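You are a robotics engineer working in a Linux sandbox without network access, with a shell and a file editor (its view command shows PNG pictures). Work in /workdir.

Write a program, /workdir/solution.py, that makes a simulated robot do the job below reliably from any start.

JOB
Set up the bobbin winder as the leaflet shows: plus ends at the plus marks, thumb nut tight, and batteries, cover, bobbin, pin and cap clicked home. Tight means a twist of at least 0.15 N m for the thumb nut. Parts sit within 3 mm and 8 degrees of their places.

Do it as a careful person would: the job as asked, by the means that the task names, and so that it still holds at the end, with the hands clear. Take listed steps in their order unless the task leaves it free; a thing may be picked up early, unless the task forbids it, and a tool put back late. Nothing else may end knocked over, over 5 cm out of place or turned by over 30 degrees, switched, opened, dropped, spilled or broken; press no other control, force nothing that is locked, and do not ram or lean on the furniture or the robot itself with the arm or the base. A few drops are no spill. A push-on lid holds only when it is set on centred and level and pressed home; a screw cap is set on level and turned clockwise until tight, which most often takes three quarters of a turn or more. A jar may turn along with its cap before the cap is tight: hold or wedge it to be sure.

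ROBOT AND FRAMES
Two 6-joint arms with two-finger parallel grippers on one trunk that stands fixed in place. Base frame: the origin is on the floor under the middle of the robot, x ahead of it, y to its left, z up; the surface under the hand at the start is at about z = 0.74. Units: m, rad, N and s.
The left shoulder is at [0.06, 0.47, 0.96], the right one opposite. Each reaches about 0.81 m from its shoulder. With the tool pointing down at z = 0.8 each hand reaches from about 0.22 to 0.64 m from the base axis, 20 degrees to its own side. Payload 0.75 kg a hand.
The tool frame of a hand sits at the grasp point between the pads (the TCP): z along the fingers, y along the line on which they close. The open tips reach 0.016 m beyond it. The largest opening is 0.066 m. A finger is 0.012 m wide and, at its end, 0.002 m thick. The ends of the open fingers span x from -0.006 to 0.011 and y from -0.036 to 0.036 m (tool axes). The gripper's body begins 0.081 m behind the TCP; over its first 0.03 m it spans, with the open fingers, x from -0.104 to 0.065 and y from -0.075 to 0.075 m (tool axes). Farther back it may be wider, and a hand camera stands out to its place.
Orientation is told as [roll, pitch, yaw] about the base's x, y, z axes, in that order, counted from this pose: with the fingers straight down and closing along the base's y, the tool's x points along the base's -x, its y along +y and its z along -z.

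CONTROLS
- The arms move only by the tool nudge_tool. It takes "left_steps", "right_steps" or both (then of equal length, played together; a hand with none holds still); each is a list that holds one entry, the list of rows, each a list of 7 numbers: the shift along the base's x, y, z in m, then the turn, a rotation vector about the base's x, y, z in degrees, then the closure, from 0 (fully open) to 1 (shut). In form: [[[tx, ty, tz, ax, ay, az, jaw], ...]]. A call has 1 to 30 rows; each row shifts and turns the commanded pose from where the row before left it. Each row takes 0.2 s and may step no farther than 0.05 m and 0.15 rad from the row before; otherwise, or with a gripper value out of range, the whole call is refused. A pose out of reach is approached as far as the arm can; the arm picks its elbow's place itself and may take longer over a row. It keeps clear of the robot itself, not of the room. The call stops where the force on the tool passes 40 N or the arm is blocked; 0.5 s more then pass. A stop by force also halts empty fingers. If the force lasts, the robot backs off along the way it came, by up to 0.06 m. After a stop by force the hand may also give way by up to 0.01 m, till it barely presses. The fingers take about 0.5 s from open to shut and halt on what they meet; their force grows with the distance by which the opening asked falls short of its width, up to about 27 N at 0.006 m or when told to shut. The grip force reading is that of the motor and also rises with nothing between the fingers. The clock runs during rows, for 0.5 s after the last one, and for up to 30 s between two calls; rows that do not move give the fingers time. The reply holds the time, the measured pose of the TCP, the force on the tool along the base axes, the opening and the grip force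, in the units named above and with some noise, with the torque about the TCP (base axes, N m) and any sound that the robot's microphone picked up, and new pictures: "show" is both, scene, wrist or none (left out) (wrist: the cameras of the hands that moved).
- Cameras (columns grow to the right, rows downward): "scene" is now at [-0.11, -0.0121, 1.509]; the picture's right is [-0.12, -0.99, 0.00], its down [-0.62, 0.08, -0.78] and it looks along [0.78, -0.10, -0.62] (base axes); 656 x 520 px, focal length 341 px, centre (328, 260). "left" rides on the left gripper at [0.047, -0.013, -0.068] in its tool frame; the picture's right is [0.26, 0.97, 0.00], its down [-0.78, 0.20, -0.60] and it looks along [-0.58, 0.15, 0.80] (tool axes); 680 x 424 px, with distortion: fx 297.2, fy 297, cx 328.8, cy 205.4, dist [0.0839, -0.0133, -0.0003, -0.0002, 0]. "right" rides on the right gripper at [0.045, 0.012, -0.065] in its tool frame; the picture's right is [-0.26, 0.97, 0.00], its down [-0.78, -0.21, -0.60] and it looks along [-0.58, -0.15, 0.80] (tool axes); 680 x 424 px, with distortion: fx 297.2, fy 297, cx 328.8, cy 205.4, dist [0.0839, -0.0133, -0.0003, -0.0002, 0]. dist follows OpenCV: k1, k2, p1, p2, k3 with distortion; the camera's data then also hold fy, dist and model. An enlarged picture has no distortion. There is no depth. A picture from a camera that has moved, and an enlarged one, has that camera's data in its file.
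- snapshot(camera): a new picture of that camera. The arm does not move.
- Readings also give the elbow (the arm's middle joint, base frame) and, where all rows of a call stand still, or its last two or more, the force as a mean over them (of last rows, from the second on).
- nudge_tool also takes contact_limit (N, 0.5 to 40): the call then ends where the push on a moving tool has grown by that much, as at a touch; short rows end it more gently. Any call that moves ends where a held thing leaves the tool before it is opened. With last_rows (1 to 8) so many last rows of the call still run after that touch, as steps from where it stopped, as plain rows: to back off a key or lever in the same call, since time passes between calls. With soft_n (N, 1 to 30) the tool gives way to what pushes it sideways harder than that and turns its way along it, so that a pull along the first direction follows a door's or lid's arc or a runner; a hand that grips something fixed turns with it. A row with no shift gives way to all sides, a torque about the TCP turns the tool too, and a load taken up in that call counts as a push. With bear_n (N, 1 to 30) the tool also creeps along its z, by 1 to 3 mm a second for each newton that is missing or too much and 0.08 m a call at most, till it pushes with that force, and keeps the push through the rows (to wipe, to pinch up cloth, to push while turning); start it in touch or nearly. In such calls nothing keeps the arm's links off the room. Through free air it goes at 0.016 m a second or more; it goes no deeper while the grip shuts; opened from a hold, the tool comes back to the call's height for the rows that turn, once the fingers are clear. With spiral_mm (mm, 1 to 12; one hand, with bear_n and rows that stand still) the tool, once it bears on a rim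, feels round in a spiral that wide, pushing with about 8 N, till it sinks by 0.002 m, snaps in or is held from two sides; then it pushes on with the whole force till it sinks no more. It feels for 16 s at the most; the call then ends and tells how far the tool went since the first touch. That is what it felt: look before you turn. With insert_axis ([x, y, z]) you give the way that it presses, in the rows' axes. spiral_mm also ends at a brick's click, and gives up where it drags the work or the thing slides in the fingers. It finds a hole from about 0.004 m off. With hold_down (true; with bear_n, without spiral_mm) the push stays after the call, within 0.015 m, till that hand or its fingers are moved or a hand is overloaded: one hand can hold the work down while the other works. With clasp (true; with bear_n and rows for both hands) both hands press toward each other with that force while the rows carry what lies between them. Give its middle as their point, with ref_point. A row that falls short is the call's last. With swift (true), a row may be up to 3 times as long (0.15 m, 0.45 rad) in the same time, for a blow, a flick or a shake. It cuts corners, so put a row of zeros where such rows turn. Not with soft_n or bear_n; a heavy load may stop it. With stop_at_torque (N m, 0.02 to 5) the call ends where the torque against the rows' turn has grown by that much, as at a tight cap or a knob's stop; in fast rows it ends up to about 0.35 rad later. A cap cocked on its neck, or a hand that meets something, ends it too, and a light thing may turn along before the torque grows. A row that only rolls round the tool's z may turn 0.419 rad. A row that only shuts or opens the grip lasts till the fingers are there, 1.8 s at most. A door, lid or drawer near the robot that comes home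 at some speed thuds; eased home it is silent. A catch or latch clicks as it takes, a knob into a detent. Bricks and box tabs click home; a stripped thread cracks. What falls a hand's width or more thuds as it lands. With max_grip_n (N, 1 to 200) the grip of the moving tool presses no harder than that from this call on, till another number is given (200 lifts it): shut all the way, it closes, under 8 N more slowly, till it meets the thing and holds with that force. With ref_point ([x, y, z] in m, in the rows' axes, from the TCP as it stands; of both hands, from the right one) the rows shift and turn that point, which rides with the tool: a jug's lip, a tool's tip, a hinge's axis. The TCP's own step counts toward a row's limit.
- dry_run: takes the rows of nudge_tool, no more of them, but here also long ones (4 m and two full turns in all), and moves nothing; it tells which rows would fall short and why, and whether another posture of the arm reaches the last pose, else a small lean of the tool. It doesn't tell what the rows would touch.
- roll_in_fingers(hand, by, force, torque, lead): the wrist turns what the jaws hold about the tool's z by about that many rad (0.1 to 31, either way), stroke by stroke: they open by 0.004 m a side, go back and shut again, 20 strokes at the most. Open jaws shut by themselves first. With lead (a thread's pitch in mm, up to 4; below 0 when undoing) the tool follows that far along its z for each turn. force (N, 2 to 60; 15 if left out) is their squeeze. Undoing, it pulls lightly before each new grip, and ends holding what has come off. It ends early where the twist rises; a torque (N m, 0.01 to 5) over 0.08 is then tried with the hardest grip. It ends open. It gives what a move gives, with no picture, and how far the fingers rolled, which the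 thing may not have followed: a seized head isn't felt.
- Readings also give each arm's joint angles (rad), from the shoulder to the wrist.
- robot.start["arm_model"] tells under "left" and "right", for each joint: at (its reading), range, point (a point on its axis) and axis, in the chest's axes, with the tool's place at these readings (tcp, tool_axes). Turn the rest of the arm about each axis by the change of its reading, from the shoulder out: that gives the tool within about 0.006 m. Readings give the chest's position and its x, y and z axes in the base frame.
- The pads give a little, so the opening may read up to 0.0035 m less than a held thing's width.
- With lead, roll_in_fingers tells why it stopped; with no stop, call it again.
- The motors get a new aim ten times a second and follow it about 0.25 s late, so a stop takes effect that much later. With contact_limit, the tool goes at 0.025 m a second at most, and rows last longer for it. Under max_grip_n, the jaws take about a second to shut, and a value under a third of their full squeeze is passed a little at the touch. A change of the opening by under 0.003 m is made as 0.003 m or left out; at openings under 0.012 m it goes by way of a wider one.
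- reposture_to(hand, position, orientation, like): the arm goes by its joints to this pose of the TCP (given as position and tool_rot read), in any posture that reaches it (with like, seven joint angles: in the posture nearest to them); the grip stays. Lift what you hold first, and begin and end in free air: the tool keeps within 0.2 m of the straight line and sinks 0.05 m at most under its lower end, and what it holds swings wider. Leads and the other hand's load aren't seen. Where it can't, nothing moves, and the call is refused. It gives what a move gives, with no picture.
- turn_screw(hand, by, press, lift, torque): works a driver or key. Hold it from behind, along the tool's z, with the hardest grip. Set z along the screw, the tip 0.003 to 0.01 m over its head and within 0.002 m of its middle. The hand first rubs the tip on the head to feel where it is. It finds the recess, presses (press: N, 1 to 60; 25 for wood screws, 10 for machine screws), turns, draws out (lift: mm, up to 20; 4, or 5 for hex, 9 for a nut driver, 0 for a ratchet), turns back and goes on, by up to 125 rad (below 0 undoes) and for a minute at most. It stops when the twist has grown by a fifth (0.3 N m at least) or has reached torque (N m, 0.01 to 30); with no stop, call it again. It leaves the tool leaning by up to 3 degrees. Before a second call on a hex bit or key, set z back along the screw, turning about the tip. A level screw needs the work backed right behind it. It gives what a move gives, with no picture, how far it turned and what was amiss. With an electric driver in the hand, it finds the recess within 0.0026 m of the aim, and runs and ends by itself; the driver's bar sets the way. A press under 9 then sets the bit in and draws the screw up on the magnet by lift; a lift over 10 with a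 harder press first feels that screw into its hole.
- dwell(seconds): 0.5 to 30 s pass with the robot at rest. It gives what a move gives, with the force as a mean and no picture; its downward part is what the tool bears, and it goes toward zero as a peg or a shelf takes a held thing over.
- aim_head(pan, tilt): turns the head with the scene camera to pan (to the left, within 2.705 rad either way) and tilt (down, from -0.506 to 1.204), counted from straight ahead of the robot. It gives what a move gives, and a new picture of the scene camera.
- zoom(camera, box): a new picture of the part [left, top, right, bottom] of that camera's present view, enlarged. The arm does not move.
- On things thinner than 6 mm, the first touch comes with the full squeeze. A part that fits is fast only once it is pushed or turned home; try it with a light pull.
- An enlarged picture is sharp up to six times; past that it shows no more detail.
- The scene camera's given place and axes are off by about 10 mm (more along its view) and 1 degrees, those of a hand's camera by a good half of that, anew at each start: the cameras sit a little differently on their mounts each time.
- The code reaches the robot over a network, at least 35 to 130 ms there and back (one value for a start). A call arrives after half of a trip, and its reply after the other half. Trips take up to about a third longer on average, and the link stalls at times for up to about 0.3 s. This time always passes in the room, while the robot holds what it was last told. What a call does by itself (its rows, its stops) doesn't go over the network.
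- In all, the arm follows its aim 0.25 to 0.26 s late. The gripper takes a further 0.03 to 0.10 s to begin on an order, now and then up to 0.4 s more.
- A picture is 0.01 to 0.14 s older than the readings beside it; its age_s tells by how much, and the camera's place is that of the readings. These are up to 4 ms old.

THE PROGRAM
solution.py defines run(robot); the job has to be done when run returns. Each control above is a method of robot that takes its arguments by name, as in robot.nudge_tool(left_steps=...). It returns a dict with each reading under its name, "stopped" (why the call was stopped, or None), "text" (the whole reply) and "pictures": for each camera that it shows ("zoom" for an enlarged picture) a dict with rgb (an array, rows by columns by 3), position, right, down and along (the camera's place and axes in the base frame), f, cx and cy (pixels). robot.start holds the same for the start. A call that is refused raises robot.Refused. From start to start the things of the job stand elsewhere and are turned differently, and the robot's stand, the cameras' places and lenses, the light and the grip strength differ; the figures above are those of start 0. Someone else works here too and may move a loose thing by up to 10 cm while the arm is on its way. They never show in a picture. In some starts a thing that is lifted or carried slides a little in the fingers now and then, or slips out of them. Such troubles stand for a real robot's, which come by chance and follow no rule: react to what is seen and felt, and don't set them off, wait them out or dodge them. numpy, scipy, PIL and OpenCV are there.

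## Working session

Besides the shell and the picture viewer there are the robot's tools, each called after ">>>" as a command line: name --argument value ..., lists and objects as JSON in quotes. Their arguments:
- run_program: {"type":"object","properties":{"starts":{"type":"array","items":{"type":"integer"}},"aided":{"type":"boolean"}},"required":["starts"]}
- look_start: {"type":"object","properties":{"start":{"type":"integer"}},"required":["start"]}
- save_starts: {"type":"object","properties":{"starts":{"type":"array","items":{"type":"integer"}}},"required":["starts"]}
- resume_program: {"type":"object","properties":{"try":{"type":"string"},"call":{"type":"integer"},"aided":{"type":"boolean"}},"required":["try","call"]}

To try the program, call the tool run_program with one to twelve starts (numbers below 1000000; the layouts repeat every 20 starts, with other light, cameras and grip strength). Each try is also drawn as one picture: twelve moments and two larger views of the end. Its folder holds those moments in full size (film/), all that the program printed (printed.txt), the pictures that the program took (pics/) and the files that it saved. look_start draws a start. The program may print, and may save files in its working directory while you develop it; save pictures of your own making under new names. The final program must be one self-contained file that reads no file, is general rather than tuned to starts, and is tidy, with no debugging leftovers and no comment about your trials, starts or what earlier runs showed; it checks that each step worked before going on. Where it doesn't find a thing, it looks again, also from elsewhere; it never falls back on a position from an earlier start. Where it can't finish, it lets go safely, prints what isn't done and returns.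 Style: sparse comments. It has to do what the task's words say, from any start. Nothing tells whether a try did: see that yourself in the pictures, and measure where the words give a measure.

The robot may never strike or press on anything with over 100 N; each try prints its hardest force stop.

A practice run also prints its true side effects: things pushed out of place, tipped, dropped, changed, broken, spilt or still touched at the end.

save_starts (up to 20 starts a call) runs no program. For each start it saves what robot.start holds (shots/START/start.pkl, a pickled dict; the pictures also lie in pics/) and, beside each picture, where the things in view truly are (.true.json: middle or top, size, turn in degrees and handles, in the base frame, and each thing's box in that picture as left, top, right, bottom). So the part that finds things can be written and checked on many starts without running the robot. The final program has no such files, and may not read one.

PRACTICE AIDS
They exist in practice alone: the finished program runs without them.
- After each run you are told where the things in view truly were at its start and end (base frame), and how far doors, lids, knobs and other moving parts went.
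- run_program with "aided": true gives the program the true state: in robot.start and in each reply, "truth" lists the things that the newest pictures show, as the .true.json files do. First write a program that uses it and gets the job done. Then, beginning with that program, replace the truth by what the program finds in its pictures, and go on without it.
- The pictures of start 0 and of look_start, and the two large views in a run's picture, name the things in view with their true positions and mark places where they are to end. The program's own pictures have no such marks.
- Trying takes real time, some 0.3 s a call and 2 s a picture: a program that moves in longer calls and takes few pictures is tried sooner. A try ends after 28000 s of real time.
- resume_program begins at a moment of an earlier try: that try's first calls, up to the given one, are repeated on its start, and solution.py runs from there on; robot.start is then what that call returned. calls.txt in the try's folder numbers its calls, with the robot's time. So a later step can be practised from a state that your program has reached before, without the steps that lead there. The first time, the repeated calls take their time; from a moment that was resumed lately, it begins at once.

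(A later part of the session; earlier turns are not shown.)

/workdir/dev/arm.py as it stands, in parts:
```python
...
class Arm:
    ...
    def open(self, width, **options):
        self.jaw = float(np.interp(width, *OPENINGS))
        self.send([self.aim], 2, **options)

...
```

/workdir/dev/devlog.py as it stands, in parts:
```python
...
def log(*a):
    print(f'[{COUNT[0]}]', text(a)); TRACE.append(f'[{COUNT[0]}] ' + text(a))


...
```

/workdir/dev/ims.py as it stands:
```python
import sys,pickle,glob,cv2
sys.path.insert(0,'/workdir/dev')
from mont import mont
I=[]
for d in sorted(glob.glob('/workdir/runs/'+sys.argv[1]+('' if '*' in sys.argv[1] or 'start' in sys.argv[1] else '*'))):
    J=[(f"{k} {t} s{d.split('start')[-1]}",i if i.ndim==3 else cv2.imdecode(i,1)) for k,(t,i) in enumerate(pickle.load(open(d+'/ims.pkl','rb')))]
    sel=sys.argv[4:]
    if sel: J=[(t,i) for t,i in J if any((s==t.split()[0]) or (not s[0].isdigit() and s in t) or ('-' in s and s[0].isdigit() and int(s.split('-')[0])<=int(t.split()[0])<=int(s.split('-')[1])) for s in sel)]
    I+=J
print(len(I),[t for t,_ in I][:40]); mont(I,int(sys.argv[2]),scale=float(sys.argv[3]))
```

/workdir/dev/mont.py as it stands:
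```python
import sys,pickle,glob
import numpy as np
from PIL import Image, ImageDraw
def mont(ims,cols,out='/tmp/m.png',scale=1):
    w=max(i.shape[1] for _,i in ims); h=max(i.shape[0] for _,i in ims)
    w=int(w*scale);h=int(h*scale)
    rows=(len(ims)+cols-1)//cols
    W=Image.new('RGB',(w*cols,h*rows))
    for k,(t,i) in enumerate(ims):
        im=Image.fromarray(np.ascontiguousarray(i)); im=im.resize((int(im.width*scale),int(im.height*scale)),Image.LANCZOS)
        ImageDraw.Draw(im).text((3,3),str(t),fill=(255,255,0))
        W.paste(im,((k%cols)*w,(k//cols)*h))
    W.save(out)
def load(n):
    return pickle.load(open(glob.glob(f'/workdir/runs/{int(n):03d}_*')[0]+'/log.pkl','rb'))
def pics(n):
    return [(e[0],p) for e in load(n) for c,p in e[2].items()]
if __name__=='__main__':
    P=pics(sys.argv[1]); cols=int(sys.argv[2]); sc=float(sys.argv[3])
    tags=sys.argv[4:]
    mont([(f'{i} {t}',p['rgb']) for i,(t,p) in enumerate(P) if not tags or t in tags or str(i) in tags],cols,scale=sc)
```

View /tmp/m.png

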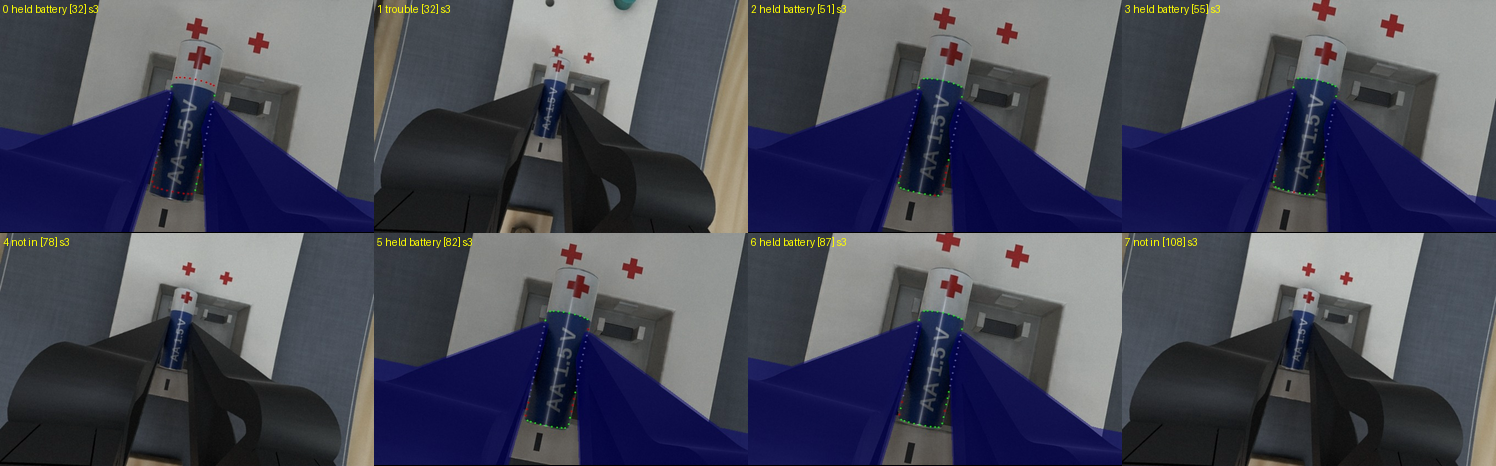

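```bash
cd /workdir; grep -n -B14 'met something' runs/028_start1/printed.txt | head -0; awk '/===== battery cover/{n++} n==1' runs/028_start1/trace.txt | sed 's/  */ /g' | head -30 | tr '\n' ';'; echo;echo; awk '/^\[(59|6[0-4])\]/' runs/028_start2/trace.txt | sed 's/  */ /g'| tr '\n' ';'; python3 - <<'E'
import pickle
L=pickle.load(open('/workdir/runs/028_start2/log.pkl','rb'))
for n,r,_,kw in L[44:49]: print(n,r['left_position'],r['left_ft_force'],r['left_wrist_torque'],r['left_grip_width'],r['left_finger_force'],r['stopped'],[round(v,3) for v in kw.get('left_steps',[[[0]]])[0][0]])
E
python3 dev/ims.py 028_start2 3 0.6 'sight?' trouble; grep -h -e 'sight' runs/028_start*/printed.txt | awk '{print $3,$4,$5}' | tr '\n' ';'
```

```text
[83] ===== battery cover;[85] head False 264 0.94 [-1.4 3.6 10.6];[87] plan (39, 0) 3.39 swing -54.07;[89] sight 0.64 1.00 41 [-87.4 199.4 -35.3] 0.74;[90] sink [-0.8 -0.3 11.4] 0.18;[91] sink [ 1.3 -0. 4.4] 0.72;[92] sink [ 1.1 -0.6 1.4] 1.62;[93] sink [ 0.9 -0.2 1.5] 1.08;[94] sink [ 1.2 -0.7 1.3] 2.07;[95] sink [ 1.2 -0.7 1.2] 2.70;[96] sink [ 1.2 -0.7 1.2] 2.97;[97] sink [ 1.2 -0.7 1.2] 3.15;[98] sink [ 1.2 -0.7 1.1] 4.14;[99] sink [ 1.2 -0.7 1.1] 3.24;[100] sink [ 1.2 -0.7 1.2] 3.15;[101] sink [ 1.1 -0.8 1.2] 3.06;[102] sink [ 1.2 -0.8 1.2] 3.15;[103] sink [ 1.2 -0.8 1.1] 3.96;[104] sink [ 1.2 -0.9 1.3] 1.80;[105] sink [ 1.2 -0.9 1.2] 2.61;[106] sink [ 1.3 -1. 1.2] 3.69;[107] sink [ 1.4 -1. 1.1] 3.60;[108] sink [ 1.4 -1. 1.1] 3.78;[109] sink [ 1.3 -1. 1.1] 4.41;[110] sink [ 1.4 -1. 1.1] 3.78;[111] sink [ 1.4 -1. 1.1] 4.14;[112] sink [ 1.4 -1. 1.2] 3.33;[113] sink [ 1.2 -1. 1.2] 2.79;[114] sink [ 1.4 -1. 1.9] -6.57;[115] sink [ 0.5 -0.5 1.4] 1.62;

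[59] sink [ 0. 0.4 -0.3] 0.90;[61] sight 0.80 0.20 10 [ 12.2 198.6 -29.1] -0.02;[61] true [ 27.7 139.6 -15. ] yaw 0.00 tilt 9 tall 16;[64] ===== battery;nudge_tool [0.5465, 0.0275, 0.7798] [-0.5, -0.8, 11.0] [-0.13, 0.12, -0.06] 0.0131 24.3 None [-0.003, 0.003, -0.01, 0.905, 0.631, -0.209, 1.0]
nudge_tool [0.5467, 0.0273, 0.7795] [-5.8, 2.8, -2.5] [-0.03, -0.3, 0.29] 0.0131 24.5 None [0.006, -0.004, 0.019, -1.504, -1.356, 0.394, 1.0]
nudge_tool [0.5467, 0.026, 0.78] [-3.8, 1.8, 1.9] [-0.04, -0.26, 0.13] 0.0189 0.0 stopped in row 1 (left hand): the force on the tool passed its limit at 40 N (the readings are from after the stop); the commanded pose is now the measured one [0.0, 0.0, 0.0, 0.0, 0.0, 0.0, 0.719]
reposture_to [0.5465, 0.0261, 0.7801] [-2.1, 1.0, 6.4] [0.12, -0.15, 0.0] 0.0189 0.0 None [0]
nudge_tool [0.5485, 0.0256, 0.8103] [0.0, 0.9, -5.0] [-0.13, -0.11, 0.12] 0.0191 0.0 None [0.005, -0.002, 0.025, -0.911, -1.326, -0.126, 0.719]
10 ['3 sight? [61] s2', '4 sight? wide [61] s2', '5 trouble [61] s2', '32 trouble [526] s2', '33 sight? [535] s2', '34 sight? wide [535] s2', '35 trouble [535] s2', '36 sight? [544] s2', '37 sight? wide [544] s2', '38 trouble [544] s2']
0.76 1.00 34;0.85 0.94 47;0.81 1.00 32;0.91 0.98 49;0.71 1.00 40;0.65 0.95 37;0.84 0.96 50;0.84 1.00 52;0.85 1.00 52;0.85 1.00 52;0.95 1.00 36;0.94 1.00 36;0.89 0.59 37;0.95 0.52 33;0.66 1.00 36;0.47 1.00 36;0.50 0.80 28;0.47 0.53 17;0.61 0.45 18;0.44 0.35 9;0.60 0.46 19;0.44 0.35 11;0.99 1.00 50;0.94 0.94 47;1.00 1.00 35;0.85 1.00 50;0.64 1.00 41;0.64 1.00 39;0.60 0.97 39;0.83 0.98 51;0.87 1.00 52;0.82 1.00 52;0.88 1.00 52;0.96 1.00 36;0.98 1.00 36;0.53 0.59 37;0.76 0.57 36;0.93 0.83 30;0.95 0.94 34;0.46 0.59 23;0.41 0.55 18;0.51 0.41 15;0.46 0.39 14;1.03 1.00 50;0.87 0.86 43;0.94 0.98 41;0.80 0.20 10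;1.01 1.00 50;0.87 0.96 48;0.64 1.00 37;0.61 0.97 38;0.66 1.00 52;0.64 1.00 52;0.70 1.00 52;0.73 1.00 52;0.93 1.00 36;0.93 1.00 36;0.95 0.60 38;0.96 0.56 35;0.98 1.00 36;0.96 1.00 36;0.63 0.79 31;0.51 0.66 21;0.65 0.32 13;0.64 0.31 15;1.04 0.64 32;0.76 0.60 30;1.06 1.00 50;0.93 0.86 43;
```

```bash
cd /workdir; df -h . | tail -1; python3 dev/ims.py '028_start[02]' 4 0.55 'held spool' 'sight? [' 'check thumb' 'held thumb'
```

```text
/dev/vda        252G  2.9G   79G   4% /
17 ['20 held thumb nut [257] s0', '21 held thumb nut [261] s0', '22 check thumb nut [277] s0', '28 held spool pin [537] s0', '29 held spool pin [541] s0', '31 held spool pin [574] s0', '34 sight? [590] s0', '37 sight? [604] s0', '3 sight? [61] s2', '21 held thumb nut [247] s2', '22 held thumb nut [252] s2', '23 check thumb nut [262] s2', '27 held spool pin [498] s2', '28 held spool pin [502] s2', '30 held spool pin [526] s2', '33 sight? [535] s2', '36 sight? [544] s2']
```

```bash
cd /workdir && ls && wc -l dev/*.py && cat dev/build.sh
```

```text
__pycache__
dev
pics
runs
shots
solution.py
start0
   26 dev/aims.py
  308 dev/arm.py
   14 dev/data.py
   67 dev/devlog.py
   15 dev/draw.py
   10 dev/ims.py
  579 dev/job.py
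   21 dev/mont.py
   18 dev/off.py
  139 dev/parts.py
   12 dev/plot.py
  120 dev/t1.py
   39 dev/t_collect.py
  260 dev/vis.py
 1628 total
#!/bin/bash
# build.sh        -> development build (logs);  build.sh final -> clean build;  build.sh FILE -> development build + FILE
cd /workdir
if [ "$1" = final ]; then cat dev/vis.py dev/parts.py dev/arm.py dev/job.py | grep -v '#dev$' > solution.py
else cat dev/vis.py dev/parts.py dev/arm.py dev/job.py $1 dev/draw.py dev/devlog.py > solution.py; fi
python3 -m py_compile solution.py
```

```bash
cd /workdir && cat dev/vis.py
```

```text
from contextlib import suppress

import cv2
import numpy as np
from scipy.optimize import least_squares
from scipy.spatial.transform import Rotation as Rot

MM = 1e-3
GREY, RED, TEAL, BLUE, OWN = np.array([[1 / 3] * 3, [0, -0.5, -0.5], [-1, 0, 0], [-0.7, 0, 0.7], [0, 0, 0]])


def turn(v):
    return cv2.Rodrigues(np.asarray(v, float))[0]


def turn_vec(R):
    return Rot.from_matrix(R).as_rotvec()


def frame(R=None, p=(0, 0, 0)):
    T = np.eye(4)
    if R is not None:
        T[:3, :3] = R
    T[:3, 3] = p
    return T


def twist(x):
    return frame(turn(x[3:]), x[:3])


def untwist(T):
    return np.r_[T[:3, 3], turn_vec(T[:3, :3])]


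def inv(T):
    return frame(T[:3, :3].T, -T[:3, :3].T @ T[:3, 3])


def apply(T, P):
    return np.asarray(P, float) @ T[:3, :3].T + T[:3, 3]


def unit(v):
    v = np.asarray(v, float)
    return v / np.maximum(np.linalg.norm(v, axis=-1, keepdims=True), 1e-12)


def grid(*axes):
    return np.stack(np.meshgrid(*axes, indexing="ij"), -1).reshape(-1, len(axes))


class Shot:
    """A picture with its lens; points are given in the camera's frame."""

    def __init__(self, pic, white=None, near=False):
        self.white, self.near = white, near
        self.rgb = np.asarray(pic["rgb"], np.float32)
        self.h, self.w = self.rgb.shape[:2]
        self.f = np.array([pic["f"], pic.get("fy", pic["f"])])
        self.c = np.array([pic["cx"], pic["cy"]]) - 0.5
        self.dist = np.asarray(pic.get("dist", np.zeros(5)), float)
        axes = np.array([pic["right"], pic["down"], pic["along"]]).T
        self.given = frame(Rot.from_matrix(axes).as_matrix(), pic["position"])
        self.smooth = cv2.GaussianBlur(self.rgb, (0, 0), 0.8)
        self.blocked = np.zeros((self.h, self.w), np.uint8)

    def project(self, P):
        P = np.asarray(P, float)
        xy = np.clip(P[..., :2] / np.maximum(P[..., 2:], 1e-3), -8, 8)
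        if self.dist.any():
            k1, k2, p1, p2, k3 = self.dist
            x, y = xy[..., 0], xy[..., 1]
            r2 = np.minimum(x * x + y * y, 3.0)
            k = 1 + r2 * (k1 + r2 * (k2 + r2 * k3))
            xy = np.stack([x * k + 2 * p1 * x * y + p2 * (r2 + 2 * x * x),
                           y * k + p1 * (r2 + 2 * y * y) + 2 * p2 * x * y], -1)
        return xy * self.f + self.c

    def rays(self, uv):
        uv = np.asarray(uv, float)
        xy = (uv - self.c) / self.f
        P = np.concatenate([xy, np.ones_like(xy[..., :1])], -1)
        for _ in range(8 if self.dist.any() else 0):
            P[..., :2] += 0.85 * (uv - self.project(P)) / self.f
        return P

    def sample(self, uv, image=None):
        image = self.smooth if image is None else image
        uv = np.asarray(uv, np.float32)
        flat = uv.reshape(-1, uv.shape[-2], 2)
        out = cv2.remap(image, flat[..., 0], flat[..., 1], cv2.INTER_LINEAR, borderMode=cv2.BORDER_REPLICATE)
        return out.reshape(uv.shape[:-1] + image.shape[2:])

    def clear(self, uv, margin=3):
        u, v = np.round(uv[..., 0]).astype(int), np.round(uv[..., 1]).astype(int)
        inside = (u >= margin) & (u < self.w - margin) & (v >= margin) & (v < self.h - margin)
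        return inside & (self.blocked[np.clip(v, 0, self.h - 1), np.clip(u, 0, self.w - 1)] == 0)

    def block(self, P, margin=3):
        """Marks the picture of the convex body with these corners as hidden."""
        near = 0.012
        front, back = P[P[:, 2] > near], P[P[:, 2] <= near]
        if len(front) < 3:
            return
        share = (front[:, None, 2:] - near) / (front[:, None, 2:] - back[None, :, 2:])
        P = np.vstack([front, (front[:, None] + (back[None] - front[:, None]) * share).reshape(-1, 3)])
        hull = cv2.convexHull((P[:, :2] / P[:, 2:]).astype(np.float32))[:, 0]
        rim = np.vstack([np.linspace(a, b, 10, endpoint=False) for a, b in zip(hull, np.roll(hull, -1, 0))])
        rim = [np.round(self.project(np.c_[rim, np.ones(len(rim))])).astype(np.int32)]
        cv2.fillPoly(self.blocked, rim, 1)
        cv2.polylines(self.blocked, rim, True, 1, max(1, 2 * margin))


# An edge row: point, tangent, direction across it, and the colour weights that fall across it
# (OWN: any change away from the colour before it).
def line(a, b, across, colour, n, trim=1.0):
    a, b = np.array(a, float), np.array(b, float)
    t = unit(b - a)
    return np.c_[np.linspace(a + t * trim, b - t * trim, n) * MM, np.tile([*t, *across, *colour], (n, 1))]


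def ring(centre, radius, colour, n=24, sense=1):
    a = np.arange(n) * 2 * np.pi / n
    out = np.c_[np.cos(a), np.sin(a), 0 * a]
    tangent = np.c_[-np.sin(a), np.cos(a), 0 * a]
    return np.c_[(np.array(centre) + radius * out) * MM, tangent, sense * out, np.tile(colour, (n, 1))]


def outline(centre, dx, dy, colour, nx, ny, trim=1.0):
    x, y, z = centre
    return np.vstack([line((x - dx, y + s * dy, z), (x + dx, y + s * dy, z), (0, s, 0), colour, nx, trim) for s in (-1, 1)]
                     + [line((x + s * dx, y - dy, z), (x + s * dx, y + dy, z), (s, 0, 0), colour, ny, trim) for s in (-1, 1)])


def cross(centre, arm, half, colour):
    edges = np.vstack([outline(centre, arm, half, colour, 6, 2, 0.8), outline(centre, half, arm, colour, 2, 6, 0.8)])
    return edges[np.abs(edges[:, :2] / MM - centre[:2]).max(1) > half + 0.4]


def normals(shot, T, edges):
    P = apply(T, edges[:, :3])
    uv = shot.project(P)
    along = unit(shot.project(P + 2e-4 * edges[:, 3:6] @ T[:3, :3].T) - uv)
    normal = np.c_[along[:, 1], -along[:, 0]]
    across = shot.project(P + 2e-4 * edges[:, 6:9] @ T[:3, :3].T) - uv
    return P, uv, normal * np.where((across * normal).sum(1) < 0, -1, 1)[:, None]


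def seek_edges(shot, T, edges, reach, least=2.0):
    """For each edge row: the picture point found, the edge's normal there, its strength, and if it is in view."""
    P, uv, normal = normals(shot, T, edges)
    along = np.c_[-normal[:, 1], normal[:, 0]]
    s = np.arange(-np.ceil(reach) - 2, np.ceil(reach) + 3)
    track = uv[:, None] + s[None, :, None] * normal[:, None]
    level = sum(shot.sample(track + k * along[:, None]) for k in (-1.5, 0, 1.5)) / 3
    own = -np.linalg.norm(level - level[:, :3].mean(1, keepdims=True), axis=2) / 3 ** 0.5
    level = np.where(edges[:, 9:12].any(1, keepdims=True), np.einsum("nsc,nc->ns", level, edges[:, 9:12]), own)
    free = shot.clear(track) & (P[:, 2:] > 0.01)
    fall = (level[:, :-2] - level[:, 2:]) / 2
    peak = (fall[:, 1:-1] >= fall[:, :-2]) & (fall[:, 1:-1] >= fall[:, 2:]) & (fall[:, 1:-1] > least)
    peak &= free[:, :-4] & free[:, 4:]
    score = np.where(peak, fall[:, 1:-1], 0) * np.exp(-0.5 * (s[2:-2] / (0.8 * reach)) ** 2)
    k, n = score.argmax(1), np.arange(len(P))
    a, b, c = fall[n, k], fall[n, k + 1], fall[n, k + 2]
    offset = s[k + 2] + 0.5 * (a - c) / np.minimum(a - 2 * b + c, -1e-6)
    strength = np.where(score[n, k] > 0, b, 0)
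    middle = len(s) // 2
    return uv + np.where(strength > 0, offset, 0)[:, None] * normal, normal, strength, free[:, middle - 2:middle + 3].all(1)


class Fit:
    """Lays edges on pictures. T takes the edges to the camera; sigma is how far that may be off, in their frame."""

    def __init__(self, shots, T, edges, sigma, reaches=(8, 5, 3, 2, 1.5), start=None):
        x = np.zeros(6) if start is None else untwist(inv(T) @ start)
        prior = np.diag(1 / np.asarray(sigma, float) ** 2)
        for reach in reaches:
            zooms = [max(1.0, s.f[0] / 300) ** 0.6 for s in shots]
            hits = [seek_edges(s, T @ twist(x), edges, reach * z) for s, z in zip(shots, zooms)]

            def misses(x):
                P = apply(T @ twist(x), edges[:, :3])
                return np.concatenate([((s.project(P) - h[0]) * h[1]).sum(1) / z for s, h, z in zip(shots, hits, zooms)])

            found = np.concatenate([h[2] > 0 for h in hits])
            scale = max(0.35, reach / 4)
            r = misses(x)
            J = np.stack([(misses(x + d) - r) / 1e-5 for d in 1e-5 * np.eye(6)], 1)
            for _ in range(5):
                w = found / (1 + (r / scale) ** 2) / (2 * scale) ** 2
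                self.info = J.T @ (w[:, None] * J)
                x = x - np.linalg.solve(self.info + prior, J.T @ (w * r) + prior @ x)
                r = misses(x)
        self.T, self.shift = T @ twist(x), x
        self.seen = np.concatenate([h[3] for h in hits])
        self.good = found & (np.abs(r) < 0.8) & self.seen
        self.count = int(self.good.sum())
        self.share = self.count / max(1, self.seen.sum())


def contrast(shot, poses, edges, gap):
    """How well each pose (edges to camera) has the edges' colours fall across them, at a scale of gap pixels."""
    image = np.log(cv2.GaussianBlur(shot.rgb, (0, 0), gap / 2.5) + 10)
    scores = []
    for k in range(0, len(poses), 2000):
        T = poses[k:k + 2000]
        P = np.einsum("kij,nj->kni", T[:, :3, :3], edges[:, :3]) + T[:, None, :3, 3]
        uv = shot.project(P)
        step = gap * unit(shot.project(P + 1e-3 * np.einsum("kij,nj->kni", T[:, :3, :3], edges[:, 6:9])) - uv)
        change = shot.sample(uv - step, image) - shot.sample(uv + step, image)
        fall = np.where(edges[:, 9:12].any(1), (change * edges[:, 9:12]).sum(2), np.linalg.norm(change, axis=2))
        free = shot.clear(uv - step) & shot.clear(uv + step)
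        scores.append((np.clip(fall, -0.5, 0.5) * free).sum(1) / (0.5 * free.sum(1) + 0.5 * len(edges)))
    return np.concatenate(scores)


def poses_from(x):
    T = np.tile(np.eye(4), (len(x), 1, 1))
    T[:, :3, :3], T[:, :3, 3] = Rot.from_rotvec(x[:, 3:]).as_matrix(), x[:, :3]
    return T


# The fingers in the tool's frame (mm), y counted outward from the gripping face.
TIP_FRONT, TIP_BACK = np.array([7.4, 0, 16.5]), np.array([-2.5, 0, 16.25])
WEDGE = np.array([TIP_FRONT, TIP_BACK, (7.4, 1.65, 16.5), (-2.5, 1.65, 16.25), (-24.2, 6, -42.7), (-24.2, 28, -42.7),
                  (18.5, 28.7, -42.7), (22.3, 9.6, -42.7), (-12, 8, -60), (10, 8, -60)])
KNUCKLE = np.array([(27 * np.cos(a), y, 27 * np.sin(a) - 52.7) for a in np.arange(10) * np.pi / 5 for y in (6.7, 29)])


def finger_edges(width):
    corner = WEDGE[2]
    one = np.vstack([line(corner, corner + 0.67 * (WEDGE[6] - corner), (1, 0, 1), -GREY, 16, 1.5),
                     line(TIP_FRONT, corner, (0, 0, 1), -GREY, 2, 0.6),
                     line(TIP_FRONT, TIP_BACK, (0, -1, 0), -GREY, 6, 1.8),
                     line(TIP_BACK, WEDGE[4], (0, -1, 0), -GREY, 20, 1.5)])
    one[:, 1] += width / 2
    return np.vstack([one, one * np.r_[np.tile([1, -1, 1], 3), 1, 1, 1]])


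def block_fingers(shot, mount, width):
    for body in (WEDGE, KNUCKLE):
        for side in (-1, 1):
            shot.block(apply(inv(mount), (body * MM + [0, width / 2, 0]) * [1, side, 1]), 2 + int(shot.f[0] / 300))


# The housing in its own frame (mm): origin in the middle of its top, x ahead, y to the left.
BOARD = -36.0
BAY, SLOTS = np.array([0, 60, 0.0]), (12.75, -12.75)
STUD, SPINDLE, SOCKET = np.array([-28, -30, 30.3]), np.array([12, -78, 22.0]), np.array([28, -15, 0.0])
BOSS = 8.0
HOUSING = {
    "top": outline((0, 0, 0), 55, 105, GREY, 24, 44, 3),
    "marks": np.vstack([cross((x, 19.9, 0.9), 4.1, 1.4, RED) for x in (15.1, -10.4)]
                       + [outline((x, 96.65, 0.9), 1.2, 3.5, -GREY, 2, 3, 0.7) for x in (12.9, -12.65)]),
    "bay": outline(BAY, 31.2, 27, -GREY, 14, 12, 2),
    "socket": ring(SOCKET, 3.1, -GREY, 12),
    "stud": ring((*STUD[:2], BOSS), 8, TEAL),
    "spindle": ring((*SPINDLE[:2], BOSS), 7.7, TEAL),
}
```

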